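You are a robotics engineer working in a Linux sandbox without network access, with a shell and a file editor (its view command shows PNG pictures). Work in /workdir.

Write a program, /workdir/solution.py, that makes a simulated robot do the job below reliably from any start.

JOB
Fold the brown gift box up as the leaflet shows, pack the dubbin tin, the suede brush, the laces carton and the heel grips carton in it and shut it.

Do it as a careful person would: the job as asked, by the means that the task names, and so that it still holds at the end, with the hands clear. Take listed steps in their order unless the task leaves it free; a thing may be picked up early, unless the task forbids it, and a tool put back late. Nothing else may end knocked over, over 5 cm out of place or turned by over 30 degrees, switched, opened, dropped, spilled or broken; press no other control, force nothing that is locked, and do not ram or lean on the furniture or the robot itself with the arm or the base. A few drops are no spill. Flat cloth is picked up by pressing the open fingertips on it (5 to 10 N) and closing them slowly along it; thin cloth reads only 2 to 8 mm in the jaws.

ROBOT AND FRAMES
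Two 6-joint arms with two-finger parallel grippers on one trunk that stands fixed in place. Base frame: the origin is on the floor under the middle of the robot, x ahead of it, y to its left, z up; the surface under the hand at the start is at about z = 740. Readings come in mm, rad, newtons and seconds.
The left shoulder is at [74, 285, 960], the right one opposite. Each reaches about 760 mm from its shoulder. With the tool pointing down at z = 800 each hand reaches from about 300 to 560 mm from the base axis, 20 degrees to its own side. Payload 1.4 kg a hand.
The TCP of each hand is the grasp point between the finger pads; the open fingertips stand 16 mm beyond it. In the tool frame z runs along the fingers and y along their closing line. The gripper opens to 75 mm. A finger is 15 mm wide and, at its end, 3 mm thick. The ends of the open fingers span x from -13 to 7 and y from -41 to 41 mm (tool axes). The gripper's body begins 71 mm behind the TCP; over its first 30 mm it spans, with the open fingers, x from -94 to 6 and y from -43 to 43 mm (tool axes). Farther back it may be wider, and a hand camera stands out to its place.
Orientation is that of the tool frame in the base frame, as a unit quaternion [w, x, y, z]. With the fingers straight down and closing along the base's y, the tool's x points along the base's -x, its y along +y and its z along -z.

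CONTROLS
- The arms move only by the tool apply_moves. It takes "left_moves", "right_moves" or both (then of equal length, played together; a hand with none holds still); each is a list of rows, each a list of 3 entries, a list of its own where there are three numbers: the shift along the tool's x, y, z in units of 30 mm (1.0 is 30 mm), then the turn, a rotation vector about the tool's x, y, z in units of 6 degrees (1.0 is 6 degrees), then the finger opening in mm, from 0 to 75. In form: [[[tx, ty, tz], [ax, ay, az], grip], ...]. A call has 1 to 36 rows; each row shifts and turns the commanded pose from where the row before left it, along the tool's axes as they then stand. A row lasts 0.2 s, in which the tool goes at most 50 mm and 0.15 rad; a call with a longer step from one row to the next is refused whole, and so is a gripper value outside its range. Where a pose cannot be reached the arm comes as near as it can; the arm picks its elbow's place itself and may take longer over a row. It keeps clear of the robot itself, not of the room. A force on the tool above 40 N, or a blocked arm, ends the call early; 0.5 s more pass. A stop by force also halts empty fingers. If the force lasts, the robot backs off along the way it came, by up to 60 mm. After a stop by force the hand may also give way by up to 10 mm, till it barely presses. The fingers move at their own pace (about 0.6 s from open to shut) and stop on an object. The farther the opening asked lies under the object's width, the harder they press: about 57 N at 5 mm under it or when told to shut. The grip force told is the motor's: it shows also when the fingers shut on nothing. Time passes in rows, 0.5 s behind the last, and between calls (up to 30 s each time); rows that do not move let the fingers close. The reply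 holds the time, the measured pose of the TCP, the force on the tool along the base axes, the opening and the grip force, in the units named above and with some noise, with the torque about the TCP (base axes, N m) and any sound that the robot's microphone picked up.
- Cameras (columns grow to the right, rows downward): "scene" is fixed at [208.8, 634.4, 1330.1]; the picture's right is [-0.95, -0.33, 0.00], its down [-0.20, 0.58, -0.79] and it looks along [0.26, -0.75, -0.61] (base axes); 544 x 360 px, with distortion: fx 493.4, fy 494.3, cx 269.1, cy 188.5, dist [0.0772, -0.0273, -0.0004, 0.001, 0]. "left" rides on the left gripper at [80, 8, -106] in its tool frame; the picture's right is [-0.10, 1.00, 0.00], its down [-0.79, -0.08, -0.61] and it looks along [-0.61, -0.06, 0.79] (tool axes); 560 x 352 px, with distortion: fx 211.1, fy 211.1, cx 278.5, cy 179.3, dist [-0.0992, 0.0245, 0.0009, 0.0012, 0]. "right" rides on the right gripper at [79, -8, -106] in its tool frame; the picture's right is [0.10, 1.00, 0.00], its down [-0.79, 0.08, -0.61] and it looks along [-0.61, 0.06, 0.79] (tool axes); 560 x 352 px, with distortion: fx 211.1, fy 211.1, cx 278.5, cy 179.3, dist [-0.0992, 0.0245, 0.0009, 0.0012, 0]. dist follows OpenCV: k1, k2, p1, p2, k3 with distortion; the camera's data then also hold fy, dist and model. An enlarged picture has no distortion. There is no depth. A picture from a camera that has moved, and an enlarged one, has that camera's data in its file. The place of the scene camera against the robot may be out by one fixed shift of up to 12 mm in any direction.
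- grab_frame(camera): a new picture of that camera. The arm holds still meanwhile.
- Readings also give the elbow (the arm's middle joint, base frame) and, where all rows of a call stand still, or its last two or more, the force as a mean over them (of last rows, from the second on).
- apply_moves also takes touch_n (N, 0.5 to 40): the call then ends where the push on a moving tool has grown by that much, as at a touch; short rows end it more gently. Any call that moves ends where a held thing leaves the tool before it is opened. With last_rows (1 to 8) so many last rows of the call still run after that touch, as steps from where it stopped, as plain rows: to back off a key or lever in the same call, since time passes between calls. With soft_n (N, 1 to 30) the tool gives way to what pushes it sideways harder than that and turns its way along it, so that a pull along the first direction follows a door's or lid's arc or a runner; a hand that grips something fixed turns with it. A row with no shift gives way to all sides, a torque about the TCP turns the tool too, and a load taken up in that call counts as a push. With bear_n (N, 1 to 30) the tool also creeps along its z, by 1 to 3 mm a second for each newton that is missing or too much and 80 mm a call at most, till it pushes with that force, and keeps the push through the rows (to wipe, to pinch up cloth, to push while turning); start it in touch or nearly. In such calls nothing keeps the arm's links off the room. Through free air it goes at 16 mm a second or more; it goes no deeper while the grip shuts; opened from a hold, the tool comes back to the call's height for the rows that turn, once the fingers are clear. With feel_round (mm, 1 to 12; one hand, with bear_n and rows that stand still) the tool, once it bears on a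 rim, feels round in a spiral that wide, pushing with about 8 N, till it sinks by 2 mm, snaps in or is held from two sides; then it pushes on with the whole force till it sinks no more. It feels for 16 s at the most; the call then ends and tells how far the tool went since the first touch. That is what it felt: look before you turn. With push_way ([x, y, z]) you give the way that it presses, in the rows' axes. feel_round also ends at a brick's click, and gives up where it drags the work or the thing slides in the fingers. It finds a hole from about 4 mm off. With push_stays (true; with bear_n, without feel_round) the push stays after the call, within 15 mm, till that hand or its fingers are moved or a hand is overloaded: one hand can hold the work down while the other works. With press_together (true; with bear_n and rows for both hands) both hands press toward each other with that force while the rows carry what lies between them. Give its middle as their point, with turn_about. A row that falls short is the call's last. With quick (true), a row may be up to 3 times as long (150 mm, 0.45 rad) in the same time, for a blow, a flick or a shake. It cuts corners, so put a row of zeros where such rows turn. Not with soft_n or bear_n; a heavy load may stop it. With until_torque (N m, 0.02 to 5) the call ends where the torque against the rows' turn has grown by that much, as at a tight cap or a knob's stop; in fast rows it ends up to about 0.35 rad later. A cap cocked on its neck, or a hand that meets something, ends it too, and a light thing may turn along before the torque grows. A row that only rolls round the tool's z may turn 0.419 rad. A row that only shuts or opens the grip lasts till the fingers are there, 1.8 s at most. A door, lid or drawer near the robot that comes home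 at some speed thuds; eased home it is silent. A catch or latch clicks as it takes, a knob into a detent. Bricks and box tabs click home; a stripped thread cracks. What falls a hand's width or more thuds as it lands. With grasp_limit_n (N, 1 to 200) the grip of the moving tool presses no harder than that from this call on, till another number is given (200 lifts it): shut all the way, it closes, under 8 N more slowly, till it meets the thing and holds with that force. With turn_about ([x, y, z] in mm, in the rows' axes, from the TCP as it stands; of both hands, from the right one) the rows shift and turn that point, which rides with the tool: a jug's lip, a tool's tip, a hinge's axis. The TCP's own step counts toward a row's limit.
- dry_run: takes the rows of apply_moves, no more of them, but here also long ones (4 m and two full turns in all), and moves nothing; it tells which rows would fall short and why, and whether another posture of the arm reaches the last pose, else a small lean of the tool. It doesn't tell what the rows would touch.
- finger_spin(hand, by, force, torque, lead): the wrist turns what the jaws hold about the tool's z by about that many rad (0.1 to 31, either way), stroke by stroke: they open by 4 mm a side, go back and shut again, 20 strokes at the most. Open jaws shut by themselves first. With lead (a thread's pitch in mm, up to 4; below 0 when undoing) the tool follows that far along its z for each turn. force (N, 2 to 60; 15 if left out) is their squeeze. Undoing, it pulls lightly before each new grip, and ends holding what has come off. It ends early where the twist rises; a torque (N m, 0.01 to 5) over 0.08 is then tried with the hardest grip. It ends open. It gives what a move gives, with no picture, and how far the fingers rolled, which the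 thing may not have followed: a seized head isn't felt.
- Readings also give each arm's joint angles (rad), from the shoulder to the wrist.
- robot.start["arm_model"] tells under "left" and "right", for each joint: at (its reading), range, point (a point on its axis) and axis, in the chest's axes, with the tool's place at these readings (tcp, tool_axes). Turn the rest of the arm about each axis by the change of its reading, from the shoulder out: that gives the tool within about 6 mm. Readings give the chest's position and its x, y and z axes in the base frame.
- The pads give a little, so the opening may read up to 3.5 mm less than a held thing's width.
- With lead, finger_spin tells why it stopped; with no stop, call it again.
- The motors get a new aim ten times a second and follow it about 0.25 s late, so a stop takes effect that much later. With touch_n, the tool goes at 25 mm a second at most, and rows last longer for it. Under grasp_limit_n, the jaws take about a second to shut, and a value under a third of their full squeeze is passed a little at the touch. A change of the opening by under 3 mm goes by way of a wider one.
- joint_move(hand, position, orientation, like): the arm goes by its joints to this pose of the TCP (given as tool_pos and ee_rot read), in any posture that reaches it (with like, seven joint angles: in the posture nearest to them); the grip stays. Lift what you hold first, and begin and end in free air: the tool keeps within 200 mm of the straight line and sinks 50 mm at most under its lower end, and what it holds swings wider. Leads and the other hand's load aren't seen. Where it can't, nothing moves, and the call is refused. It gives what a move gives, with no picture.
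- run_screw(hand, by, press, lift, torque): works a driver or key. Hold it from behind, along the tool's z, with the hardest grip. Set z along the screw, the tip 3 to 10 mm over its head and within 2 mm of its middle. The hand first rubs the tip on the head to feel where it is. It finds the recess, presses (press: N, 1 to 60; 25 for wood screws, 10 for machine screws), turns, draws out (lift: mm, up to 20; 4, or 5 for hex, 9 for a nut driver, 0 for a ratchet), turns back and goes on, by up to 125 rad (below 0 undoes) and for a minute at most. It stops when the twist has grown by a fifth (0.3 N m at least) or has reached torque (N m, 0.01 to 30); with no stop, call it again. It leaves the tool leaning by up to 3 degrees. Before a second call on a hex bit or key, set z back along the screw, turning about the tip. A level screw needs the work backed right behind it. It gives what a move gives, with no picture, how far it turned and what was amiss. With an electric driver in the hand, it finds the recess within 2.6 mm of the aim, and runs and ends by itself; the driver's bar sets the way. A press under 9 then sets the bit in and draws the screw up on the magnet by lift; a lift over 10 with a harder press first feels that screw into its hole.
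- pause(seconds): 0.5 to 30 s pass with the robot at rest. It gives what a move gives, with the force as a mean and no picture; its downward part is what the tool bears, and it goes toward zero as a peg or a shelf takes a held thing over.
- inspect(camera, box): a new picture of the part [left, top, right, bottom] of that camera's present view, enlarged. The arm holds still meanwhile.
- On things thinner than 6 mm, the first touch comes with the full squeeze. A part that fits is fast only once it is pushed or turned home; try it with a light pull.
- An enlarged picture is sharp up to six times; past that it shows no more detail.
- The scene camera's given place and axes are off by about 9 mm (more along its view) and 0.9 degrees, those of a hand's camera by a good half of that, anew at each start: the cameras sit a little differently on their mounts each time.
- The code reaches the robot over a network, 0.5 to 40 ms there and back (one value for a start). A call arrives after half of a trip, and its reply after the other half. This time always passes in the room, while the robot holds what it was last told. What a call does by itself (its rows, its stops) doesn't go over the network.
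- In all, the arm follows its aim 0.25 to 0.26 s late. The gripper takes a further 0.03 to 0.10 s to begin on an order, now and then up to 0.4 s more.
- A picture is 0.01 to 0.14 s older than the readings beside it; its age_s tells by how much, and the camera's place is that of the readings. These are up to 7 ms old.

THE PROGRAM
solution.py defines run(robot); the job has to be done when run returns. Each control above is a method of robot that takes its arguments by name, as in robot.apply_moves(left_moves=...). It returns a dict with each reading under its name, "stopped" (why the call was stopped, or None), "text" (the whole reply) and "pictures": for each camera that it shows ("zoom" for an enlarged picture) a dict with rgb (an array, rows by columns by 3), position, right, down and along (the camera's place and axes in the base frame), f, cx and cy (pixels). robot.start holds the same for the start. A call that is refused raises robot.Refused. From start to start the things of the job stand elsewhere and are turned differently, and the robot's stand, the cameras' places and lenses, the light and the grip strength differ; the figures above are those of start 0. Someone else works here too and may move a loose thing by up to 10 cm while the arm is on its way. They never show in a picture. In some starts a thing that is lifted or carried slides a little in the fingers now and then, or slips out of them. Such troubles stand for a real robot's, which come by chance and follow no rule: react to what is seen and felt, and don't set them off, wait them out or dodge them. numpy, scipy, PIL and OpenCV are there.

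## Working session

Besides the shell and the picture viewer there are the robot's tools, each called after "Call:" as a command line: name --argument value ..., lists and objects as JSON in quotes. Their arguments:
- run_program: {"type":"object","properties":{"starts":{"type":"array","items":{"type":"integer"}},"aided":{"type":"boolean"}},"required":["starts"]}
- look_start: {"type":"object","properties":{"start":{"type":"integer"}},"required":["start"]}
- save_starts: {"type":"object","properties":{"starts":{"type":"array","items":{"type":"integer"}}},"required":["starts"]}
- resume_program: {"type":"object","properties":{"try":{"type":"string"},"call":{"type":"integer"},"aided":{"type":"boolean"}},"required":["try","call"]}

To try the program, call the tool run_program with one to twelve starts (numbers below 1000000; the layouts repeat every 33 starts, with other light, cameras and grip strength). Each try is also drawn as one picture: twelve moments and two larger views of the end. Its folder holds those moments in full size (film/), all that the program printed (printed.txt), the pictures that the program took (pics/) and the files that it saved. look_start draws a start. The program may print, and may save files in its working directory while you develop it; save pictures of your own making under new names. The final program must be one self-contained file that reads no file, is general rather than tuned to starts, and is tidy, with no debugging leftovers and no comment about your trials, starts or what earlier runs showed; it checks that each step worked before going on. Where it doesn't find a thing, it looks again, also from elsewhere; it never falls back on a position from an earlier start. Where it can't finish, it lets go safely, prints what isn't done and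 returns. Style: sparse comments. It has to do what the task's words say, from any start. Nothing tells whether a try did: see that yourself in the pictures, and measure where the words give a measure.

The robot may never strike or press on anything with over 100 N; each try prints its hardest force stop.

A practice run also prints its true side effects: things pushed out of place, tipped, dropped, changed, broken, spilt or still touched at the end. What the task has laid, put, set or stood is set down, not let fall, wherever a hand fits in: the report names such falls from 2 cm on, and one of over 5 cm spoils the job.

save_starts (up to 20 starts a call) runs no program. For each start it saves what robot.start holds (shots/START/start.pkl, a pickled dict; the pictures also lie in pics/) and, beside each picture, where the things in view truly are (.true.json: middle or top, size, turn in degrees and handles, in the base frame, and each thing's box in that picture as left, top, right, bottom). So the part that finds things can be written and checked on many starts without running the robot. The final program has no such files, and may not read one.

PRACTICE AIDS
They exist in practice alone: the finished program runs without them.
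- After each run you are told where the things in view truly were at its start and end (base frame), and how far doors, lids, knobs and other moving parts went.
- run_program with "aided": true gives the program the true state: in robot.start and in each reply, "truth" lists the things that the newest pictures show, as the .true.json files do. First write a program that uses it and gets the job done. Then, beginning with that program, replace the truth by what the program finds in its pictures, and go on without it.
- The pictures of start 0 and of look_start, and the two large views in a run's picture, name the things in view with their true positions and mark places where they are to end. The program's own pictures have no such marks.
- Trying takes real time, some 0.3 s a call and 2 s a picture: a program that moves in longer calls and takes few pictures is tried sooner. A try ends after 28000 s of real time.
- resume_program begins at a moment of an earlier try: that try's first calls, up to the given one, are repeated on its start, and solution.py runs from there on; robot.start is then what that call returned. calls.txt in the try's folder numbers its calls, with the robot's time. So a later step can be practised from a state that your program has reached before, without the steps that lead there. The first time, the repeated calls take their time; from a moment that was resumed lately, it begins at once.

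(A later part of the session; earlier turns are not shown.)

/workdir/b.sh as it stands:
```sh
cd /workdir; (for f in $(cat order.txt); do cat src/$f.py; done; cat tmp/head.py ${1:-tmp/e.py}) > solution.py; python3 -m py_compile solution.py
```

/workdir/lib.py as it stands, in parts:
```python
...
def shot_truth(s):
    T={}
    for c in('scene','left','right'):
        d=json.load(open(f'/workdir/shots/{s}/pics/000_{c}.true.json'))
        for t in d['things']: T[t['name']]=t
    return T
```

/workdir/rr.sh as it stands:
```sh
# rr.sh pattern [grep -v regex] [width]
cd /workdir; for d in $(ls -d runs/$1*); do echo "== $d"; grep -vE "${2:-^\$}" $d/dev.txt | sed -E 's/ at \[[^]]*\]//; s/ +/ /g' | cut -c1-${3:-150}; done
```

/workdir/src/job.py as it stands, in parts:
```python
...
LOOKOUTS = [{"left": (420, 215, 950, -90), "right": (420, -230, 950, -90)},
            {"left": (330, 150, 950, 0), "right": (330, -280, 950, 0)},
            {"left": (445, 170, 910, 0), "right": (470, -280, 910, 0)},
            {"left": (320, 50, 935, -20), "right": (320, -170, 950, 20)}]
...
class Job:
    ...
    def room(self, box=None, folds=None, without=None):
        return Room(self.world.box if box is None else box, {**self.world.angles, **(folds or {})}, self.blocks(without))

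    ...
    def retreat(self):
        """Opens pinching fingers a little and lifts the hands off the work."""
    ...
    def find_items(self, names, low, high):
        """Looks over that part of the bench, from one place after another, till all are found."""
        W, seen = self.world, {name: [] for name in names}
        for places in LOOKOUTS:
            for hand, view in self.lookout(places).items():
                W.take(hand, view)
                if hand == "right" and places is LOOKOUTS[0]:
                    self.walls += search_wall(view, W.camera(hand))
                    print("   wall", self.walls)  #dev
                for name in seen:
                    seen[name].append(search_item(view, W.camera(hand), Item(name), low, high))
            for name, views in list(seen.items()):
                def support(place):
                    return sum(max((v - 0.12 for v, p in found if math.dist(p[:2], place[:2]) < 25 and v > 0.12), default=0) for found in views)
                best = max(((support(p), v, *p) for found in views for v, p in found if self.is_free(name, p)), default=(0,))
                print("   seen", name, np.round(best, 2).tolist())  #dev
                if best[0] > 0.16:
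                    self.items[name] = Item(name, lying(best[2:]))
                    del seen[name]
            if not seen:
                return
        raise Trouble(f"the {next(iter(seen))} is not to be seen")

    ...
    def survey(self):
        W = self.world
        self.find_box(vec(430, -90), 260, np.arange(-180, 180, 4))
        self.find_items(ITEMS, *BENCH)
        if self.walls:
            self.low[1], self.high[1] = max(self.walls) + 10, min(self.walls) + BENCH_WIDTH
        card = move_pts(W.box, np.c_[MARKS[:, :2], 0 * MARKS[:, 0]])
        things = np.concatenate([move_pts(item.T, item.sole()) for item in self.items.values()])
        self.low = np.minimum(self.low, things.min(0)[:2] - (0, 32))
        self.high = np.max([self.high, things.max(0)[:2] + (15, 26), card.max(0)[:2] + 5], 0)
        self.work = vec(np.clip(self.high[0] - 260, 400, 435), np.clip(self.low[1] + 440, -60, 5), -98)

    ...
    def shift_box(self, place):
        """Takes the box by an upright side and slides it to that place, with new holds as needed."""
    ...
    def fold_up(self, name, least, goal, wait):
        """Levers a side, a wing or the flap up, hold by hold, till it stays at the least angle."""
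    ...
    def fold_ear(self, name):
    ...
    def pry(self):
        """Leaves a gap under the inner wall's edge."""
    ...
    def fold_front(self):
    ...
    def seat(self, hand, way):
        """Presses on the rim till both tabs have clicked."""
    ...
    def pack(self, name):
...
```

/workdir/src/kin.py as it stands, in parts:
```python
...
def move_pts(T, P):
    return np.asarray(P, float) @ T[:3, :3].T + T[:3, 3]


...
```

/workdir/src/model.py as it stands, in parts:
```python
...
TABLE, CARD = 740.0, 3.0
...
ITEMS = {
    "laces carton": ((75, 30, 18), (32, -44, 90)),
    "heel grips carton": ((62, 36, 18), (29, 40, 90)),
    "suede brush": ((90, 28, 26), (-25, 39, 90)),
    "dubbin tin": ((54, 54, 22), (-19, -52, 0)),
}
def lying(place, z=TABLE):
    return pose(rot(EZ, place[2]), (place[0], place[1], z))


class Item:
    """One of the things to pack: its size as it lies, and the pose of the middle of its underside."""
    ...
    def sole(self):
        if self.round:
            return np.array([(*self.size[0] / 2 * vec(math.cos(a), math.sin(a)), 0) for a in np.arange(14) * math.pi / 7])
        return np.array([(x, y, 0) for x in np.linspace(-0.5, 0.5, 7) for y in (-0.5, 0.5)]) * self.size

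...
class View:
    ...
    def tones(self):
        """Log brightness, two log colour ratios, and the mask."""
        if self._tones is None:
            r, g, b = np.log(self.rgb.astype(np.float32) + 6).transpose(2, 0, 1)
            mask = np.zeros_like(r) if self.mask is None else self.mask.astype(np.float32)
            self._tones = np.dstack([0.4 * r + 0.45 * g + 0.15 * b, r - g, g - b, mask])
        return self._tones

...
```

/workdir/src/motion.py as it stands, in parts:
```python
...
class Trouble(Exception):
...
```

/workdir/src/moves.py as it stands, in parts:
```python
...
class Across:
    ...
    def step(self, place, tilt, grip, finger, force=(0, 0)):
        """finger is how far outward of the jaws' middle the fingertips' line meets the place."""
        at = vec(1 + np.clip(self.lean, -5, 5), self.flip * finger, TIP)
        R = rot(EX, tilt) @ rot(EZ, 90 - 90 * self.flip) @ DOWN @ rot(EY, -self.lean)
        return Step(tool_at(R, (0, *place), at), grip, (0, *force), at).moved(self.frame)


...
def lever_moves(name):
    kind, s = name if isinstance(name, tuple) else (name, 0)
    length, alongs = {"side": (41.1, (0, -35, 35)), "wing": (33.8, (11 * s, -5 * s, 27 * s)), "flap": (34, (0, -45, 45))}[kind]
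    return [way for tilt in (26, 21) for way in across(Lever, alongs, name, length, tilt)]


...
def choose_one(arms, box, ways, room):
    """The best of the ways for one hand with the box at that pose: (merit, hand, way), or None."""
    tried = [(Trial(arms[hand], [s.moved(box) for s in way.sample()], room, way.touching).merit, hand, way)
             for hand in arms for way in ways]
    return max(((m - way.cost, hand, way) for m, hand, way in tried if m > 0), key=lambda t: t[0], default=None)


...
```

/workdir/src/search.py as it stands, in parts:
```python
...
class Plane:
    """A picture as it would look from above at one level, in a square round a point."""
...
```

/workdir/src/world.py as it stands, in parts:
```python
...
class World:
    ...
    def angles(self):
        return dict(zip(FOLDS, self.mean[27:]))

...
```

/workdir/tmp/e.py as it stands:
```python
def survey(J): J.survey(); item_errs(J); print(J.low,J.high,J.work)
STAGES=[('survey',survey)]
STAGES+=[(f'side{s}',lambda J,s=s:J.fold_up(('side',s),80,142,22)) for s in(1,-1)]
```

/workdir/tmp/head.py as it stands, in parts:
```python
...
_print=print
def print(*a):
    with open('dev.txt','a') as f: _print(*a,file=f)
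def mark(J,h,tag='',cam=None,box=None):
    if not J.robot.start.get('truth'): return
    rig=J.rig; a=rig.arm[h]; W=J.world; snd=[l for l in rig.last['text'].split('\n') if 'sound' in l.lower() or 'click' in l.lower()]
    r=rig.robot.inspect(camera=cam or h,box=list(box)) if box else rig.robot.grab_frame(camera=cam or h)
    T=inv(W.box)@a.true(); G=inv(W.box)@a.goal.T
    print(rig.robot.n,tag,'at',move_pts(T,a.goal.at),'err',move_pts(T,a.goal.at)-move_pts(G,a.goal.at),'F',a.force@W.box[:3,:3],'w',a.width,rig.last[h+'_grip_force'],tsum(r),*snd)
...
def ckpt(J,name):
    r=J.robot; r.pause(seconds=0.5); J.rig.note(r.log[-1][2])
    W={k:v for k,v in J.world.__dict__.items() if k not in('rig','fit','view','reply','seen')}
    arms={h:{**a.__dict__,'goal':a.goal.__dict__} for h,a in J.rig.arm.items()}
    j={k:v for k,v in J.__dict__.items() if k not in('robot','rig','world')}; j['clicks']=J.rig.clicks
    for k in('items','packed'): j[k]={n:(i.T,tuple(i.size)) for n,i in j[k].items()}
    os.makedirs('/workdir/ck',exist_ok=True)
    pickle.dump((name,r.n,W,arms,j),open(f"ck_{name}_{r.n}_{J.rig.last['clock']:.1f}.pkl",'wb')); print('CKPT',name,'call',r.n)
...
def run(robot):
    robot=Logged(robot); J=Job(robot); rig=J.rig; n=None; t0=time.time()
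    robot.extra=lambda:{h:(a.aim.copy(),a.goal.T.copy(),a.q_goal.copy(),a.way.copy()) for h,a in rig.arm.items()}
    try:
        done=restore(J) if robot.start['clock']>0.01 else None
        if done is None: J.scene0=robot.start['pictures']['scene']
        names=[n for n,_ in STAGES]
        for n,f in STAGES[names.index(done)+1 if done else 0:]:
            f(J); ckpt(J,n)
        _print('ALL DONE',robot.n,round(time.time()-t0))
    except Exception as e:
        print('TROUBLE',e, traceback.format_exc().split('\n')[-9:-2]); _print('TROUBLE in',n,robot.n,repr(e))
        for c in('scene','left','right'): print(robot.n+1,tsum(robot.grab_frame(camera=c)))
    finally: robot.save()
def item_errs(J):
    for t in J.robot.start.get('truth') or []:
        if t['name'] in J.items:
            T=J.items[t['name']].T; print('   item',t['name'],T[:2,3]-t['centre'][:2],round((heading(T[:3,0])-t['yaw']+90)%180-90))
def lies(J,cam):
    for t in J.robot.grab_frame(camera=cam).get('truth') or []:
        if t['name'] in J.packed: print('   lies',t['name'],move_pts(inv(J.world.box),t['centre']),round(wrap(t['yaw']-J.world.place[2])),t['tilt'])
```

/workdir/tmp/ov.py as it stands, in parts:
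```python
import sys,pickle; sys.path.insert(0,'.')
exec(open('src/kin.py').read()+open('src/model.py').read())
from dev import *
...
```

```bash
cd /workdir && cat > tmp/w3.py <<'E'
from lib import *
out=[]
for s in range(33):
    st=pickle.load(open(f'shots/{s}/start.pkl','rb')); v=View(st['pictures']['scene']); T=shot_truth(s)
    k=[t['centre'][1]-810 for n,t in T.items() if n in('thumb nut','toe stop')]
    ys=[move_pts(lying((*T[n]['centre'][:2],T[n]['yaw'])),Item(n).sole())[:,1] for n in ITEMS]; lo,hi=min(map(min,ys)),max(map(max,ys))
    plane = Plane(v, v.T, TABLE, (650, -490), 130, 2.5)
    warm=np.median(plane.tones[...,1]+plane.tones[...,2],0); steps=np.convolve(warm,[1]*6+[0]+[-1]*6,'same')/6; Y=plane.origin[1]+2.5*np.arange(len(warm))
    c=[w for w in(-448,-498,-548) if w<lo-20 and w+776>hi+5] or [-448]
    w=k[0] if k else max(c,key=lambda w:steps[abs(Y-w-5)<22].max()); out.append(w); print(s,w,c,round(lo),round(hi))
json.dump(out,open('tmp/walls.json','w'))
E
echo '[]' > tmp/walls.json; ./py tmp/w3.py | paste - - - | cut -c1-150
python3 - <<'E'
p='/workdir/src/job.py'; s=open(p).read()
s=s.replace("np.clip(self.low[1] + 440, -60, 5)","np.clip(self.low[1] + 452, -60, 10)")
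s=s.replace('''                if hand == "right" and places is LOOKOUTS[0]:
''','''                if hand == "right" and len(self.walls) < 2:
''').replace('''            if not seen:
                return
        raise Trouble(f"the {next(iter(seen))} is not to be seen")''','''            if not seen and len(self.walls) > 1:
                return
        if seen:
            raise Trouble(f"the {next(iter(seen))} is not to be seen")''')
open(p,'w').write(s)
E
time ./py tmp/f1.py | cut -c1-140
```

```text
0 -448 [-448, -498, -548] -399 194	1 -498 [-498, -548] -444 171	2 -498.0 [-448, -498] -422 233
3 -548.0 [-548] -489 171	4 -498 [-448, -498] -324 257	5 -498 [-448, -498, -548] -363 148
6 -448 [-448] -394 275	7 -498.0 [-448, -498, -548] -401 155	8 -448 [-448] -409 291
9 -448 [-448, -498] -380 261	10 -498 [-498] -451 260	11 -448 [-448, -498] -338 260
12 -448 [-448] -309 302	13 -448 [-448] -362 287	14 -448 [-448, -498] -380 231
15 -448 [-448] -374 292	16 -448 [-448, -498] -403 229	17 -498 [-498] -430 262
18 -498 [-448, -498, -548] -393 202	19 -498 [-498, -548] -461 174	20 -498 [-448, -498, -548] -425 205
21 -498 [-448, -498, -548] -406 166	22 -448 [-448] -407 281	23 -448 [-448, -498] -402 272
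24 -498.0 [-498, -548] -457 176	25 -448 [-448] -289 293	26 -548 [-498, -548] -457 201
27 -448 [-448, -498, -548] -374 222	28 -448 [-448, -498] -350 259	29 -448 [-448, -498] -314 231
30 -448 [-448] -389 285	31 -548 [-548] -514 198	32 -548.0 [-498, -548] -472 188
0 ok t=8 sides ['10.0', '10.0'] picks 5 shifts 1 work [400.  10. -98.] bounds [ 179.2 -438. ] [649.6 318. ]
1 ok t=9 sides ['10.0', '10.0'] picks 5 shifts 2 work [434.2 -36.  -98. ] bounds [ 310. -488.] [694.2 268. ]
2 ok t=6 sides ['4.0', '4.1'] picks 5 shifts 1 work [435. -36. -98.] bounds [ 310. -488.] [703.3 268. ]
3 ok t=8 sides ['10.0', '10.0'] picks 6 shifts 2 work [435. -60. -98.] bounds [ 310. -538.] [719.6 218. ]
4 ok t=8 sides ['9.0', '10.0'] picks 6 shifts 1 work [400. -36. -98.] bounds [ 241.4 -488. ] [644.8 282.8]
5 ok t=10 sides ['10.0', '10.0'] picks 8 shifts 1 work [400. -36. -98.] bounds [ 181. -488.] [630. 268.]
6 ok t=9 sides ['10.0', '10.0'] picks 6 shifts 2 work [435.  10. -98.] bounds [ 310. -438.] [703.1 318. ]
7 ok t=8 sides ['10.0', '10.0'] picks 6 shifts 1 work [400. -36. -98.] bounds [ 310. -488.] [659.7 268. ]
8 ok t=6 sides ['1.9', '8.0'] picks 6 shifts 1 work [435.  10. -98.] bounds [ 310.  -441.1] [772.3 318. ]
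9 ok t=6 sides ['8.3', '9.3'] picks 6 shifts 1 work [435.  10. -98.] bounds [ 310. -438.] [735.8 318. ]
10 ok t=6 sides ['5.9', '9.3'] picks 6 shifts 1 work [435. -36. -98.] bounds [ 310. -488.] [735.4 285.8]
11 ok t=6 sides ['10.0', '10.0'] picks 6 shifts 1 work [424.4  10.  -98. ] bounds [ 310. -438.] [684.4 318. ]
12 ok t=8 sides ['10.0', '10.0'] picks 7 shifts 1 work [424.1  10.  -98. ] bounds [ 310. -438.] [684.1 327.7]
13 ok t=9 sides ['10.0', '10.0'] picks 6 shifts 1 work [400.  10. -98.] bounds [ 184.9 -438. ] [633.5 318. ]
14 ok t=9 sides ['9.3', '-0.2'] picks 7 shifts 1 work [400.  10. -98.] bounds [ 245.1 -438. ] [645. 318.]
15 ok t=9 sides ['9.3', '9.3'] picks 6 shifts 1 work [432.4  10.  -98. ] bounds [ 270. -438.] [692.4 318.1]
16 ok t=9 sides ['10.0', '10.0'] picks 6 shifts 1 work [400.  10. -98.] bounds [ 302. -438.] [631.8 318. ]
17 ok t=10 sides ['10.0', '10.0'] picks 6 shifts 2 work [415.4 -36.  -98. ] bounds [ 266.6 -488. ] [675.4 288.4]
18 ok t=8 sides ['8.3', '9.3'] picks 7 shifts 1 work [422.7 -36.  -98. ] bounds [ 304.1 -488. ] [682.7 268. ]
19 side: no way to reach the ('side', -1) t=0 sides ['9.3'] picks 0 shifts 0 work [411.9 -41.3 -98. ] bounds [ 310.  -493.3] [671.9 268. ]
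20 ok t=8 sides ['8.3', '10.0'] picks 6 shifts 1 work [416.8 -36.  -98. ] bounds [ 282.7 -488. ] [676.8 268. ]
21 ok t=9 sides ['9.0', '9.0'] picks 6 shifts 2 work [435. -36. -98.] bounds [ 291.2 -488. ] [729.5 268. ]
22 ok t=6 sides ['8.3', '10.0'] picks 5 shifts 1 work [435.  10. -98.] bounds [ 272.6 -438.8] [698.3 318. ]
23 ok t=7 sides ['8.3', '10.0'] picks 5 shifts 1 work [429.8  10.  -98. ] bounds [ 310. -438.] [689.8 318. ]
24 ok t=8 sides ['10.0', '10.0'] picks 7 shifts 2 work [435.  -36.6 -98. ] bounds [ 310.  -488.6] [716. 268.]
25 ok t=8 sides ['7.3', '7.3'] picks 8 shifts 1 work [412.5  10.  -98. ] bounds [ 302. -438.] [672.5 319. ]
26 dubbin tin: no way to take the dubbin tin t=6 sides ['10.0', '10.0'] picks 3 shifts 1 work [400. -60. -98.] bounds [ 169.4 -538. ] [630. 
27 ok t=8 sides ['9.3', '10.0'] picks 7 shifts 2 work [435.  10. -98.] bounds [ 288. -438.] [728.1 318. ]
28 ok t=7 sides ['10.0', '10.0'] picks 6 shifts 1 work [400.  10. -98.] bounds [ 233.1 -438. ] [630. 318.]
29 ok t=7 sides ['10.0', '9.3'] picks 7 shifts 2 work [435.  10. -98.] bounds [ 310. -438.] [743.6 318. ]
30 ok t=9 sides ['3.0', '10.0'] picks 7 shifts 1 work [400.  10. -98.] bounds [ 297.8 -438. ] [657.7 318. ]
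31 ok t=7 sides ['5.8', '10.0'] picks 5 shifts 2 work [435. -60. -98.] bounds [ 286.6 -546.5] [698.1 223.8]
32 ok t=7 sides ['10.0', '10.0'] picks 5 shifts 2 work [435. -60. -98.] bounds [ 298.9 -538. ] [731.2 218. ]
real	2m7.448s
user	4m10.196s
sys	0m0.132s
```

```bash
cd /workdir && python3 - <<'E'
p='src/job.py'; s=open(p).read()
s+='''
    # ------------------------------------------------------------ the whole job

    def fold_side(self, s):
        name = "side", s
        if choose_one(self.rig.arm, self.world.box, lever_moves(name), self.room()) is None and self.world.angles["side", -s] > 60:
            self.shift_box(self.work)
        self.fold_up(name, 77, 142, 22)

    def fold_sides(self):
        merit = {s: (choose_one(self.rig.arm, self.world.box, lever_moves(("side", s)), self.room()) or [-99])[0] for s in (1, -1)}
        for s in sorted(merit, key=lambda s: -merit[s] - 200 * (self.world.angles["side", s] > 8)):
            if self.world.angles["side", s] < 77:
                self.fold_side(s)

    def fold_front_wall(self):
        if self.world.angles["rim"] < 5:
            self.pry()
        self.seat(*self.fold_front())

    def steps(self):
        sides = {1: "left", -1: "right"}
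        return [("find the things", self.survey),
                ("fold the sides up", self.fold_sides),
                ("turn the box", lambda: self.shift_box(self.work)),
                *((f"fold the {sides[s]} {ear} in", lambda name=(ear, s): self.fold_ear(name))
                  for ear, s in (("front ear", 1), ("front ear", -1), ("back ear", -1), ("back ear", 1))),
                ("roll the front wall over", self.fold_front_wall),
                *((f"fold the {sides[s]} wing up", lambda s=s: self.fold_up(("wing", s), 84, 150, 22)) for s in sides),
                ("fold the flap up", lambda: self.fold_up("flap", 48, 105, 5)),
                ("fold the back wall up", self.fold_back),
                *((f"pack the {name}", lambda name=name: self.pack(name)) for name in ITEMS),
                ("shut the lid", self.shut)]

    def attempt(self, step):
        for _ in range(3):
            try:
                step()
                return True
            except (Trouble, self.robot.Refused) as trouble:
                print("TROUBLE", self.robot.n, repr(trouble), [f.name + str(f.lineno) for f in traceback.extract_tb(trouble.__traceback__)])  #dev
                self.mark("left", "trouble", "scene")  #dev
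                if not isinstance(trouble, Moved):  #dev
                    return False  #dev
                self.retreat()
        return False
'''
open(p,'w').write(s)
p='tmp/head.py'; s=open(p).read()
a=s.index("        names=[n for n,_ in STAGES]"); b=s.index("    except Exception as e:")
s=s[:a]+'''        STAGES=[(n.replace('the ','').replace(' ','-'),f) for n,f in stages(J)]; names=[n for n,_ in STAGES]
        for n,f in STAGES[names.index(done)+1 if done in names else 0:]:
            if not J.attempt(f): raise Trouble('gave up')
            ckpt(J,n); print('   cpu',round(time.process_time()),'real',round(time.time()-t0))
            if n=='find-things': item_errs(J); print(J.low,J.high,J.work)
            if n.startswith('pack'): lies(J,'scene')
        _print('ALL DONE',robot.n,round(time.time()-t0))
'''+s[b:]
s=s.replace("print('TROUBLE',e, traceback.format_exc().split('\\n')[-9:-2]); ","str(e)=='gave up' or print(traceback.format_exc()); ")
open(p,'w').write(s)
open('tmp/e.py','w').write("def stages(J): return J.steps()\n")
p='src/model.py'; s=open(p).read(); s=s.replace("(-19, -52, 0)","(-16, -52, 0)"); open(p,'w').write(s)
E
sh b.sh; tail -30 tmp/head.py | head -24
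```

```text
    for h,a in arms.items():
        g=Step(np.eye(4),0); g.__dict__.update(a['goal']); J.rig.arm[h].__dict__.update({**a,'goal':g})
    if mid:
        for h,(aim,T,qg,way) in mid.items():
            a=J.rig.arm[h]; a.aim,a.q_goal,a.way=aim,qg,way; a.goal=Step(T,a.goal.grip); a.update(J.robot.start)
    print('resumed',name,n); return name
def run(robot):
    robot=Logged(robot); J=Job(robot); rig=J.rig; n=None; t0=time.time()
    robot.extra=lambda:{h:(a.aim.copy(),a.goal.T.copy(),a.q_goal.copy(),a.way.copy()) for h,a in rig.arm.items()}
    try:
        done=restore(J) if robot.start['clock']>0.01 else None
        if done is None: J.scene0=robot.start['pictures']['scene']
        STAGES=[(n.replace('the ','').replace(' ','-'),f) for n,f in stages(J)]; names=[n for n,_ in STAGES]
        for n,f in STAGES[names.index(done)+1 if done in names else 0:]:
            if not J.attempt(f): raise Trouble('gave up')
            ckpt(J,n); print('   cpu',round(time.process_time()),'real',round(time.time()-t0))
            if n=='find-things': item_errs(J); print(J.low,J.high,J.work)
            if n.startswith('pack'): lies(J,'scene')
        _print('ALL DONE',robot.n,round(time.time()-t0))
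    except Exception as e:
        str(e)=='gave up' or print(traceback.format_exc()); _print('TROUBLE in',n,robot.n,repr(e))
        for c in('scene','left','right'): print(robot.n+1,tsum(robot.grab_frame(camera=c)))
    finally: robot.save()
def item_errs(J):
```

Call:
run_program --starts '[0,3,8,19]' --aided true

```text
start 0: the program ran to its end; ended at 436 s after 287 calls; force stops 0; side effects: none; picture: runs/074_start0/film.png
truly, at the start (base frame, mm): brown gift box middle [367.0, -118.0, 741.0], turned -68.0 degrees; dubbin tin middle [206.0, 142.0, 751.0], turned -173.0 degrees; brown gift box inside top [369.0, -118.0, 743.0], turned -68.0 degrees; suede brush middle [353.0, 160.0, 753.0], turned -151.0 degrees; laces carton middle [397.0, -375.0, 749.0], turned -166.0 degrees; heel grips carton middle [220.0, -340.0, 749.0], turned -87.0 degrees; brown gift box left side middle [321.0, -4.0, 741.0], turned to 0.0 degrees (shut 90.0, open 0.0); brown gift box left front ear middle [237.0, -39.0, 741.0], turned to -0.0 degrees (shut 90.0, open 0.0); brown gift box left back ear middle [404.0, 29.0, 741.0], turned to 0.0 degrees (shut 90.0, open 0.0); brown gift box right front ear middle [329.0, -267.0, 741.0], turned to -0.0 degrees (shut 90.0, open 0.0); brown gift box right side middle [414.0, -233.0, 741.0], turned to 0.0 degrees (shut 90.0, open 0.0); brown gift box front wall middle [285.0, -152.0, 741.0], turned to -0.0 degrees (shut 90.0, open 0.0); brown gift box wall top middle [262.0, -161.0, 741.0], turned to -0.0 degrees (shut 90.0, open 0.0); brown gift box inner wall middle [239.0, -170.0, 741.0], turned to 0.0 degrees (shut 90.0, open 0.0); brown gift box left lid wing middle [488.0, 52.0, 741.0], turned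 to 0.0 degrees (shut 90.0, open 0.0); brown gift box back wall middle [450.0, -85.0, 741.0], turned to -0.0 degrees (shut 90.0, open 0.0)
truly, at the end (base frame, mm): brown gift box middle [370.0, 19.0, 741.0], turned -176.0 degrees; dubbin tin middle [206.0, 142.0, 751.0], turned -173.0 degrees; brown gift box inside top [370.0, 17.0, 743.0], turned -176.0 degrees; suede brush middle [432.0, 214.0, 753.0], turned 178.0 degrees; laces carton middle [397.0, -375.0, 749.0], turned -166.0 degrees; heel grips carton middle [220.0, -340.0, 749.0], turned -87.0 degrees; brown gift box right side middle [259.0, 12.0, 761.0], turned to 64.2 degrees (shut 90.0, open 0.0); brown gift box right front ear middle [253.0, 103.0, 761.0], turned to -0.5 degrees (shut 90.0, open 0.0); brown gift box right back ear middle [264.0, -77.0, 761.0], turned to -0.5 degrees (shut 90.0, open 0.0); brown gift box front wall middle [364.0, 108.0, 742.0], turned to 0.3 degrees (shut 90.0, open 0.0); brown gift box back wall middle [375.0, -71.0, 741.0], turned to 0.0 degrees (shut 90.0, open 0.0); brown gift box wall top middle [363.0, 132.0, 742.0], turned to 0.3 degrees (shut 90.0, open 0.0); brown gift box inner wall middle [361.0, 157.0, 742.0], turned to 0.1 degrees (shut 90.0, open 0.0); brown gift box left side middle [476.0, 25.0, 763.0], turned to 77.2 degrees (shut 90.0, open 0.0); brown gift box right lid wing middle [268.0, -164.0, 742.0], turned to 0.5 degrees (shut 90.0, open 0.0); brown gift box left front ear middle [470.0, 116.0, 762.0], turned to -0.0 degrees (shut 90.0, open 0.0)
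truly, parts that move: brown gift box left side turns from 90 (shut) to 0 (open) degrees: 0 at the start, 0 to 131.5 on the way, 77.2 at the end; brown gift box left front ear turns from 90 (shut) to 0 (open) degrees: -0 at the start, -0 to -0 on the way, -0 at the end; brown gift box left back ear turns from 90 (shut) to 0 (open) degrees: 0 at the start, 0 to 0.1 on the way, 0 at the end; brown gift box right front ear turns from 90 (shut) to 0 (open) degrees: -0 at the start, -0.6 to 0.1 on the way, -0.5 at the end; brown gift box right side turns from 90 (shut) to 0 (open) degrees: 0 at the start, 0 to 134.4 on the way, 64.2 at the end; brown gift box front wall turns from 90 (shut) to 0 (open) degrees: -0 at the start, -0 to 1.2 on the way, 0.3 at the end; brown gift box wall top turns from 90 (shut) to 0 (open) degrees: -0 at the start, -0 to 0.3 on the way, 0.3 at the end; brown gift box inner wall turns from 90 (shut) to 0 (open) degrees: 0 at the start, 0 to 0.1 on the way, 0.1 at the end
TROUBLE in turn-box 284 Trouble('gave up')

start 3: the program ran to its end; ended at 75 s after 41 calls; force stops 1, the hardest at 40 N; side effects: gift is still touched; gift left side is still touched; picture: runs/074_start3/film.png
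truly, at the start (base frame, mm): brown gift box middle [437.0, -162.0, 741.0], turned -68.0 degrees; dubbin tin middle [456.0, 93.0, 751.0], turned 79.0 degrees; brown gift box inside top [439.0, -161.0, 743.0], turned -68.0 degrees; suede brush middle [573.0, 135.0, 753.0], turned 148.0 degrees; laces carton middle [389.0, -449.0, 749.0], turned 77.0 degrees; heel grips carton middle [566.0, -340.0, 749.0], turned -28.0 degrees; skate wheel middle [342.0, 357.0, 776.0], turned 0.0 degrees; skate wheel middle [342.0, 277.0, 776.0], turned 0.0 degrees; brown gift box wall top middle [332.0, -205.0, 741.0], turned to -0.0 degrees (shut 90.0, open 0.0); brown gift box front wall middle [355.0, -196.0, 741.0], turned to -0.0 degrees (shut 90.0, open 0.0); brown gift box inner wall middle [309.0, -214.0, 741.0], turned to 0.0 degrees (shut 90.0, open 0.0); brown gift box right front ear middle [400.0, -310.0, 741.0], turned to -0.0 degrees (shut 90.0, open 0.0); blue barrel cushion middle [423.0, 372.0, 754.0], turned -90.0 degrees; yellow cone cushion middle [423.0, 317.0, 754.0], turned -90.0 degrees; brown gift box right side middle [484.0, -276.0, 741.0], turned to 0.0 degrees (shut 90.0, open 0.0); thumb nut middle [423.0, 262.0, 756.0], turned -90.0 degrees
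truly, at the end (base frame, mm): brown gift box middle [436.0, -157.0, 741.0], turned -68.0 degrees; dubbin tin middle [456.0, 93.0, 751.0], turned 79.0 degrees; brown gift box inside top [438.0, -157.0, 743.0], turned -68.0 degrees; suede brush middle [573.0, 135.0, 753.0], turned 148.0 degrees; laces carton middle [389.0, -449.0, 749.0], turned 77.0 degrees; heel grips carton middle [566.0, -340.0, 749.0], turned -28.0 degrees; brown gift box left side middle [390.0, -44.0, 746.0], turned to 12.5 degrees (shut 90.0, open 0.0); brown gift box left back ear middle [472.0, -10.0, 746.0], turned to 0.1 degrees (shut 90.0, open 0.0); brown gift box left front ear middle [305.0, -79.0, 746.0], turned to -0.0 degrees (shut 90.0, open 0.0); skate wheel middle [342.0, 277.0, 776.0], turned 0.0 degrees; brown gift box back wall middle [519.0, -123.0, 742.0], turned to 0.1 degrees (shut 90.0, open 0.0); brown gift box front wall middle [354.0, -191.0, 742.0], turned to 0.3 degrees (shut 90.0, open 0.0); skate wheel middle [342.0, 357.0, 776.0], turned 0.0 degrees; brown gift box wall top middle [331.0, -201.0, 742.0], turned to -0.0 degrees (shut 90.0, open 0.0); brown gift box left lid wing middle [556.0, 14.0, 742.0], turned to 0.0 degrees (shut 90.0, open 0.0); brown gift box inner wall middle [308.0, -210.0, 742.0], turned to -0.0 degrees (shut 90.0, open 0.0)
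truly, parts that move: brown gift box wall top turns from 90 (shut) to 0 (open) degrees: -0 at the start, -0 to -0 on the way, -0 at the end; brown gift box front wall turns from 90 (shut) to 0 (open) degrees: -0 at the start, -0 to 0.3 on the way, 0.3 at the end; brown gift box inner wall turns from 90 (shut) to 0 (open) degrees: 0 at the start, 0 to 0 on the way, -0 at the end; brown gift box right front ear turns from 90 (shut) to 0 (open) degrees: -0 at the start, -0 to -0 on the way, -0 at the end; brown gift box right side turns from 90 (shut) to 0 (open) degrees: 0 at the start, 0 to 0 on the way, 0 at the end; brown gift box back wall turns from 90 (shut) to 0 (open) degrees: -0 at the start, -0 to 0.2 on the way, 0.1 at the end; brown gift box right back ear turns from 90 (shut) to 0 (open) degrees: 0 at the start, 0 to 0 on the way, 0 at the end; brown gift box left side turns from 90 (shut) to 0 (open) degrees: 0 at the start, 0 to 19.9 on the way, 12.5 at the end
TROUBLE in fold-sides-up 38 Trouble('gave up')

start 8: the program ran to its end; ended at 260 s after 152 calls; force stops 1, the hardest at 40 N; side effects: none; picture: runs/074_start8/film.png
truly, at the start (base frame, mm): brown gift box middle [491.0, -52.0, 741.0], turned -114.0 degrees; dubbin tin middle [548.0, 264.0, 751.0], turned -113.0 degrees; brown gift box inside top [492.0, -52.0, 743.0], turned -114.0 degrees; suede brush middle [343.0, 126.0, 753.0], turned -96.0 degrees; laces carton middle [432.0, -267.0, 749.0], turned -87.0 degrees; heel grips carton middle [474.0, -380.0, 749.0], turned -24.0 degrees; brown gift box right front ear middle [357.0, -127.0, 741.0], turned to -0.0 degrees (shut 90.0, open 0.0); brown gift box right side middle [441.0, -164.0, 741.0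], turned to 0.0 degrees (shut 90.0, open 0.0); brown gift box inner wall middle [364.0, 5.0, 741.0], turned to 0.0 degrees (shut 90.0, open 0.0); brown gift box wall top middle [386.0, -5.0, 741.0], turned to -0.0 degrees (shut 90.0, open 0.0); brown gift box front wall middle [409.0, -15.0, 741.0], turned to -0.0 degrees (shut 90.0, open 0.0); brown gift box left front ear middle [457.0, 98.0, 741.0], turned to -0.0 degrees (shut 90.0, open 0.0); brown gift box right back ear middle [522.0, -200.0, 741.0], turned to 0.0 degrees (shut 90.0, open 0.0); brown gift box left side middle [541.0, 61.0, 741.0], turned to 0.0 degrees (shut 90.0, open 0.0); brown gift box back wall middle [572.0, -88.0, 741.0], turned to -0.0 degrees (shut 90.0, open 0.0); brown gift box right lid wing middle [606.0, -226.0, 741.0], turned to 0.0 degrees (shut 90.0, open 0.0)
truly, at the end (base frame, mm): brown gift box middle [479.0, -57.0, 742.0], turned -114.0 degrees; dubbin tin middle [548.0, 264.0, 751.0], turned -113.0 degrees; brown gift box inside top [481.0, -58.0, 743.0], turned -114.0 degrees; suede brush middle [343.0, 126.0, 753.0], turned -96.0 degrees; laces carton middle [432.0, -267.0, 749.0], turned -87.0 degrees; heel grips carton middle [474.0, -380.0, 749.0], turned -24.0 degrees; brown gift box right side middle [430.0, -167.0, 751.0], turned to 26.1 degrees (shut 90.0, open 0.0); brown gift box right front ear middle [346.0, -130.0, 751.0], turned to 0.0 degrees (shut 90.0, open 0.0); brown gift box right back ear middle [511.0, -203.0, 751.0], turned to 0.1 degrees (shut 90.0, open 0.0); skate wheel middle [392.0, 377.0, 776.0], turned 0.0 degrees; brown gift box front wall middle [398.0, -20.0, 742.0], turned to 0.4 degrees (shut 90.0, open 0.0); brown gift box back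 wall middle [561.0, -93.0, 742.0], turned to 0.0 degrees (shut 90.0, open 0.0); brown gift box wall top middle [375.0, -10.0, 742.0], turned to 0.0 degrees (shut 90.0, open 0.0); brown gift box right lid wing middle [593.0, -232.0, 742.0], turned to 0.0 degrees (shut 90.0, open 0.0); skate wheel middle [392.0, 457.0, 776.0], turned 0.0 degrees; brown gift box inner wall middle [353.0, 0.0, 742.0], turned to 0.0 degrees (shut 90.0, open 0.0)
truly, parts that move: brown gift box right front ear turns from 90 (shut) to 0 (open) degrees: -0 at the start, -0 to -0 on the way, 0 at the end; brown gift box right side turns from 90 (shut) to 0 (open) degrees: 0 at the start, 0 to 59.3 on the way, 26.1 at the end; brown gift box inner wall turns from 90 (shut) to 0 (open) degrees: 0 at the start, 0 to 0 on the way, 0 at the end; brown gift box wall top turns from 90 (shut) to 0 (open) degrees: -0 at the start, -0 to -0 on the way, 0 at the end; brown gift box front wall turns from 90 (shut) to 0 (open) degrees: -0 at the start, -0 to 0.6 on the way, 0.4 at the end; brown gift box left front ear turns from 90 (shut) to 0 (open) degrees: -0 at the start, -0 to -0 on the way, -0 at the end; brown gift box right back ear turns from 90 (shut) to 0 (open) degrees: 0 at the start, 0 to 0.1 on the way, 0.1 at the end; brown gift box left side turns from 90 (shut) to 0 (open) degrees: 0 at the start, 0 to 0.1 on the way, 0.1 at the end
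TROUBLE in fold-sides-up 149 Trouble('gave up')

start 19: the program ran to its end; ended at 881 s after 477 calls; force stops 0; side effects: none; picture: runs/074_start19/film.png
truly, at the start (base frame, mm): brown gift box middle [490.0, -194.0, 741.0], turned -5.0 degrees; dubbin tin middle [630.0, 124.0, 751.0], turned 20.0 degrees; brown gift box inside top [490.0, -192.0, 743.0], turned -5.0 degrees; suede brush middle [402.0, 135.0, 753.0], turned 39.0 degrees; laces carton middle [365.0, -421.0, 749.0], turned 116.0 degrees; heel grips carton middle [582.0, -402.0, 749.0], turned 9.0 degrees; skate wheel middle [392.0, 407.0, 776.0], turned 0.0 degrees; skate wheel middle [392.0, 327.0, 776.0], turned 0.0 degrees; brown gift box left front ear middle [360.0, -275.0, 741.0], turned to -0.0 degrees (shut 90.0, open 0.0); brown gift box left side middle [367.0, -184.0, 741.0], turned to 0.0 degrees (shut 90.0, open 0.0); yellow cone cushion middle [473.0, 367.0, 754.0], turned -90.0 degrees; blue barrel cushion middle [473.0, 422.0, 754.0], turned -90.0 degrees; brown gift box front wall middle [483.0, -283.0, 741.0], turned to -0.0 degrees (shut 90.0, open 0.0); brown gift box wall top middle [481.0, -308.0, 741.0], turned to -0.0 degrees (shut 90.0, open 0.0); brown gift box inner wall middle [479.0, -332.0, 741.0], turned to 0.0 degrees (shut 90.0, open 0.0); brown gift box left back ear middle [375.0, -96.0, 741.0], turned to 0.0 degrees (shut 90.0, open 0.0)
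truly, at the end (base frame, mm): brown gift box middle [379.0, 6.0, 742.0], turned 177.0 degrees; dubbin tin middle [630.0, 124.0, 751.0], turned 20.0 degrees; brown gift box inside top [379.0, 4.0, 743.0], turned 177.0 degrees; suede brush middle [399.0, 181.0, 753.0], turned 0.0 degrees; laces carton middle [365.0, -421.0, 749.0], turned 116.0 degrees; heel grips carton middle [582.0, -402.0, 749.0], turned 9.0 degrees; brown gift box left lid wing middle [484.0, -175.0, 742.0], turned to 0.4 degrees (shut 90.0, open 0.0); brown gift box left back ear middle [454.0, -65.0, 763.0], turned to 83.4 degrees (shut 90.0, open 0.0); brown gift box lid middle [371.0, -167.0, 741.0], turned to 0.0 degrees (shut 90.0, open 0.0); skate wheel middle [392.0, 327.0, 776.0], turned 0.0 degrees; brown gift box lid flap middle [367.0, -247.0, 742.0], turned to 0.4 degrees (shut 90.0, open 0.0); brown gift box back wall middle [375.0, -83.0, 742.0], turned to -0.0 degrees (shut 90.0, open 0.0); brown gift box left side middle [481.0, 1.0, 763.0], turned to 89.1 degrees (shut 90.0, open 0.0); skate wheel middle [392.0, 407.0, 776.0], turned 0.0 degrees; thumb nut middle [473.0, 312.0, 756.0], turned -90.0 degrees; brown gift box right back ear middle [299.0, -57.0, 763.0], turned to 84.5 degrees (shut 90.0, open 0.0)
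truly, parts that move: brown gift box left front ear turns from 90 (shut) to 0 (open) degrees: -0 at the start, -0.1 to 119.9 on the way, 89.5 at the end; brown gift box left side turns from 90 (shut) to 0 (open) degrees: 0 at the start, 0 to 132.1 on the way, 89.1 at the end; brown gift box front wall turns from 90 (shut) to 0 (open) degrees: -0 at the start, -2.1 to 93.1 on the way, 89.3 at the end; brown gift box wall top turns from 90 (shut) to 0 (open) degrees: -0 at the start, -0.1 to 98.1 on the way, 90.1 at the end; brown gift box inner wall turns from 90 (shut) to 0 (open) degrees: 0 at the start, -1.4 to 109.1 on the way, 89 at the end; brown gift box left back ear turns from 90 (shut) to 0 (open) degrees: 0 at the start, -0.1 to 140.7 on the way, 83.4 at the end; brown gift box back wall turns from 90 (shut) to 0 (open) degrees: -0 at the start, -1.4 to 1 on the way, -0 at the end; brown gift box left lid wing turns from 90 (shut) to 0 (open) degrees: 0 at the start, -0.9 to 0.9 on the way, 0.4 at the end
TROUBLE in fold-left-wing-up 474 Trouble('gave up')
```

```bash
cd /workdir && sh rr.sh 074_start3 'CKPT|seen|item' 150; sh rr.sh 074_start8 'CKPT|seen|item| most' 130
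```

```text
== runs/074_start3
mount left [ 78. 9. -110.3] 0.27
mount right [ 73.5 -7.7 -94.1] 0.53
search [(123, 0.53), (-59, 0.2), (-71, 0.25), (-81, 0.18), (-48, 0.23), (-78, 0.19), (124, 0.53), (15, 0.41), (14, 0.34), (50, 0.5), (125, 0.54), (45,
mount left [ 78.8 8.8 -109.8] 0.55
7 look left ok q=0.55 n=135 d[-2, -2]+1 box[437, -162, 741]y22t0
7 look right ok q=0.52 n=219 d[-2, -1]+1 box[437, -162, 741]y22t0
 wall step -544 0.23
 wall [np.float64(-543.75)]
11 look left ok q=0.52 n=294 d[-2, 0]+1 box[437, -162, 741]y22t0
11 look right ok q=0.47 n=333 d[-2, -1]+1 box[437, -162, 741]y22t0
 wall step -546 0.26
 wall [np.float64(-543.75), np.float64(-546.25)]
 cpu 21 real 72
[ 310. -533.8] [717.2 219.8] [435. -60. -98.]
way ('side', 1) 10.0 right 1 0 [ 0. 101.5 1.5]
15 look right ok q=0.50 n=228 d[-5, 1]+1 box[437, -162, 741]y22t0
17 look right ok q=0.47 n=162 d[-3, 2]+1 box[437, -162, 741]y22t0
 rest 0 foot 26 slant -2.0 span -4.3 outward -1.3 11.0
 most 44 w 30.7 shut 30.4
26 tipped err [ 3. -5.4 -4.3] F [-2.5 -1. 27.8] w 30.7 0.1 box[436, -157, 741]y22t0 Ls=11
30 look right ok q=0.48 n=202 d[-2, -1]+0 box[436, -157, 741]y22t0 Ls=11
TROUBLE 37 Trouble('stopped in row 5 (right hand): the force on the tool passed its limit at 40 N (the readings are from after the stop); the commande
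38 trouble err [ 0.9 -1.4 -1.2] F [ 0.1 -0.1 0.3] w 75.0 0.0 box[436, -157, 741]y22t0 Ls=12
39 box[436, -157, 741]y22t0 Ls=12
40 box[436, -157, 741]y22t0 Ls=12
41 box[436, -157, 741]y22t0 Ls=12
== runs/074_start8
mount left [ 73.5 8.4 -100.1] 0.63
mount right [ 83.3 -10.4 -108.6] 0.67
search [(145, 0.56), (-52, 0.25), (16, 0.37), (-1, 0.31), (-36, 0.21), (-31, 0.23), (145, 0.56), (-47, 0.21), (-25, 0.19), (50, 0.
7 look left ok q=0.45 n=243 d[8, -7]-1 box[491, -52, 741]y-24t0
7 look right ok q=0.57 n=151 d[9, -7]-1 box[491, -52, 741]y-24t0
 wall step -454 0.24
 wall [np.float64(-453.75)]
11 look left ok q=0.45 n=249 d[9, -8]-1 box[491, -52, 741]y-24t0
11 look right ok q=0.52 n=287 d[8, -9]-1 box[491, -52, 741]y-24t0
 wall step -454 0.21
 wall [np.float64(-453.75), np.float64(-453.75)]
 cpu 15 real 62
[ 310. -447.7] [779.2 312.2] [435. 4.3 -98. ]
way ('side', -1) 8.0 right -1 20 [ 0. -101.5 1.5]
15 look right ok q=0.50 n=227 d[7, -9]-1 box[491, -52, 741]y-24t0
17 look right ok q=0.50 n=206 d[7, -9]-1 box[491, -52, 741]y-24t0
 rest 0 foot 26 slant -2.0 span -4.7 outward 2.1 8.0
26 tipped err [-2. 2.6 -6.2] F [-1.2 -2. 25.1] w 29.3 0.0 box[489, -56, 741]y-24t0 Rs=3
30 look right ok q=0.49 n=223 d[7, -8]-1 !Rs~8 box[489, -55, 741]y-24t0 Rs=3
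32 look right ok q=0.47 n=214 d[7, -8]-1 box[489, -55, 741]y-24t0 Rs=3
 rest 8 foot 26 slant -2.0 span -8.8 outward 1.8 6.7
41 tipped err [-5.4 -9.2 -3.9] F [-1.6 -4.8 26.2] w 48.2 6.9 box[488, -58, 741]y-24t0 Rs=41
45 look right ok q=0.51 n=219 d[8, -6]-1 box[488, -58, 741]y-24t0 Rs=19
 rest 17 foot 27 slant -2.0 span -2.2 outward -4.5 9.3
54 tipped err [-5.5 -6.2 -6.4] F [-2. -4.9 24.7] w 52.1 5.6 box[487, -58, 741]y-24t0 Rs=59
58 look right ok q=0.51 n=219 d[7, -8]-1 box[489, -54, 741]y-24t0 Rs=24
 rest 22 foot 28 slant -2.0 span -3.4 outward -5.4 9.6
67 tipped err [ -7.2 -10.5 -7.1] F [-0.1 -2.7 23.7] w 42.2 5.1 box[492, -50, 741]y-24t0 Rs=59
71 look right ok q=0.54 n=243 d[9, -10]-1 box[485, -54, 742]y-24t0 Rs=27
 rest 28 foot 30 slant -2.0 span -13.0 outward 7.3 0.0
80 tipped err [-3.5 -9.1 -0.2] F [-4.2 -9.3 0.9] w 36.0 0.1 box[485, -54, 742]y-24t0 Rs=27
84 look right ok q=0.54 n=244 d[8, -10]-1 box[484, -54, 741]y-24t0 Rs=27
 rest 29 foot 30 slant -2.0 span -13.2 outward 5.1 0.0
93 tipped err [-2.2 -9.6 0.5] F [ -5.7 -10.7 2.4] w 35.8 0.0 box[484, -54, 741]y-24t0 Rs=27
97 look right ok q=0.54 n=244 d[8, -11]-1 box[482, -55, 741]y-24t0 Rs=26
 rest 28 foot 30 slant -2.0 span -13.0 outward 7.6 0.1
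106 tipped err [-3.8 -9. 0.3] F [ -4.4 -10.8 1. ] w 36.0 0.2 box[482, -55, 741]y-24t0 Rs=26
110 look right ok q=0.54 n=245 d[7, -10]-1 box[482, -56, 741]y-24t0 Rs=26
 rest 29 foot 30 slant -2.0 span -13.0 outward 5.7 0.1
119 tipped err [ -2.9 -10.1 1.9] F [ -5.9 -10.1 0.6] w 36.0 0.1 box[482, -56, 741]y-24t0 Rs=26
123 look right ok q=0.54 n=242 d[7, -10]-1 box[481, -56, 742]y-24t0 Rs=26
 rest 28 foot 30 slant -2.0 span -13.0 outward 7.0 0.1
132 tipped err [-2.1 -8.7 2.8] F [ -5.1 -10.6 2.2] w 36.0 0.1 box[481, -56, 742]y-24t0 Rs=26
136 look right ok q=0.55 n=244 d[7, -11]-1 box[480, -56, 741]y-24t0 Rs=26
 rest 28 foot 30 slant -2.0 span -13.0 outward 6.6 0.0
145 tipped err [-4.3 -7.6 2.3] F [ -4.4 -10.4 1.9] w 36.0 0.0 box[480, -56, 741]y-24t0 Rs=26
TROUBLE 148 Trouble("the ('side', -1) does not come up") ['attempt2075', 'fold_sides2051', 'fold_side2045', 'fold_up1808']
149 trouble err [-2.5 5.2 -0.7] F [ 0.3 -0.3 0.4] w 74.9 0.1 box[479, -57, 742]y-24t0 Rs=26
150 box[479, -57, 742]y-24t0 Rs=26
151 box[479, -57, 742]y-24t0 Rs=26
152 box[479, -57, 742]y-24t0 Rs=26
```

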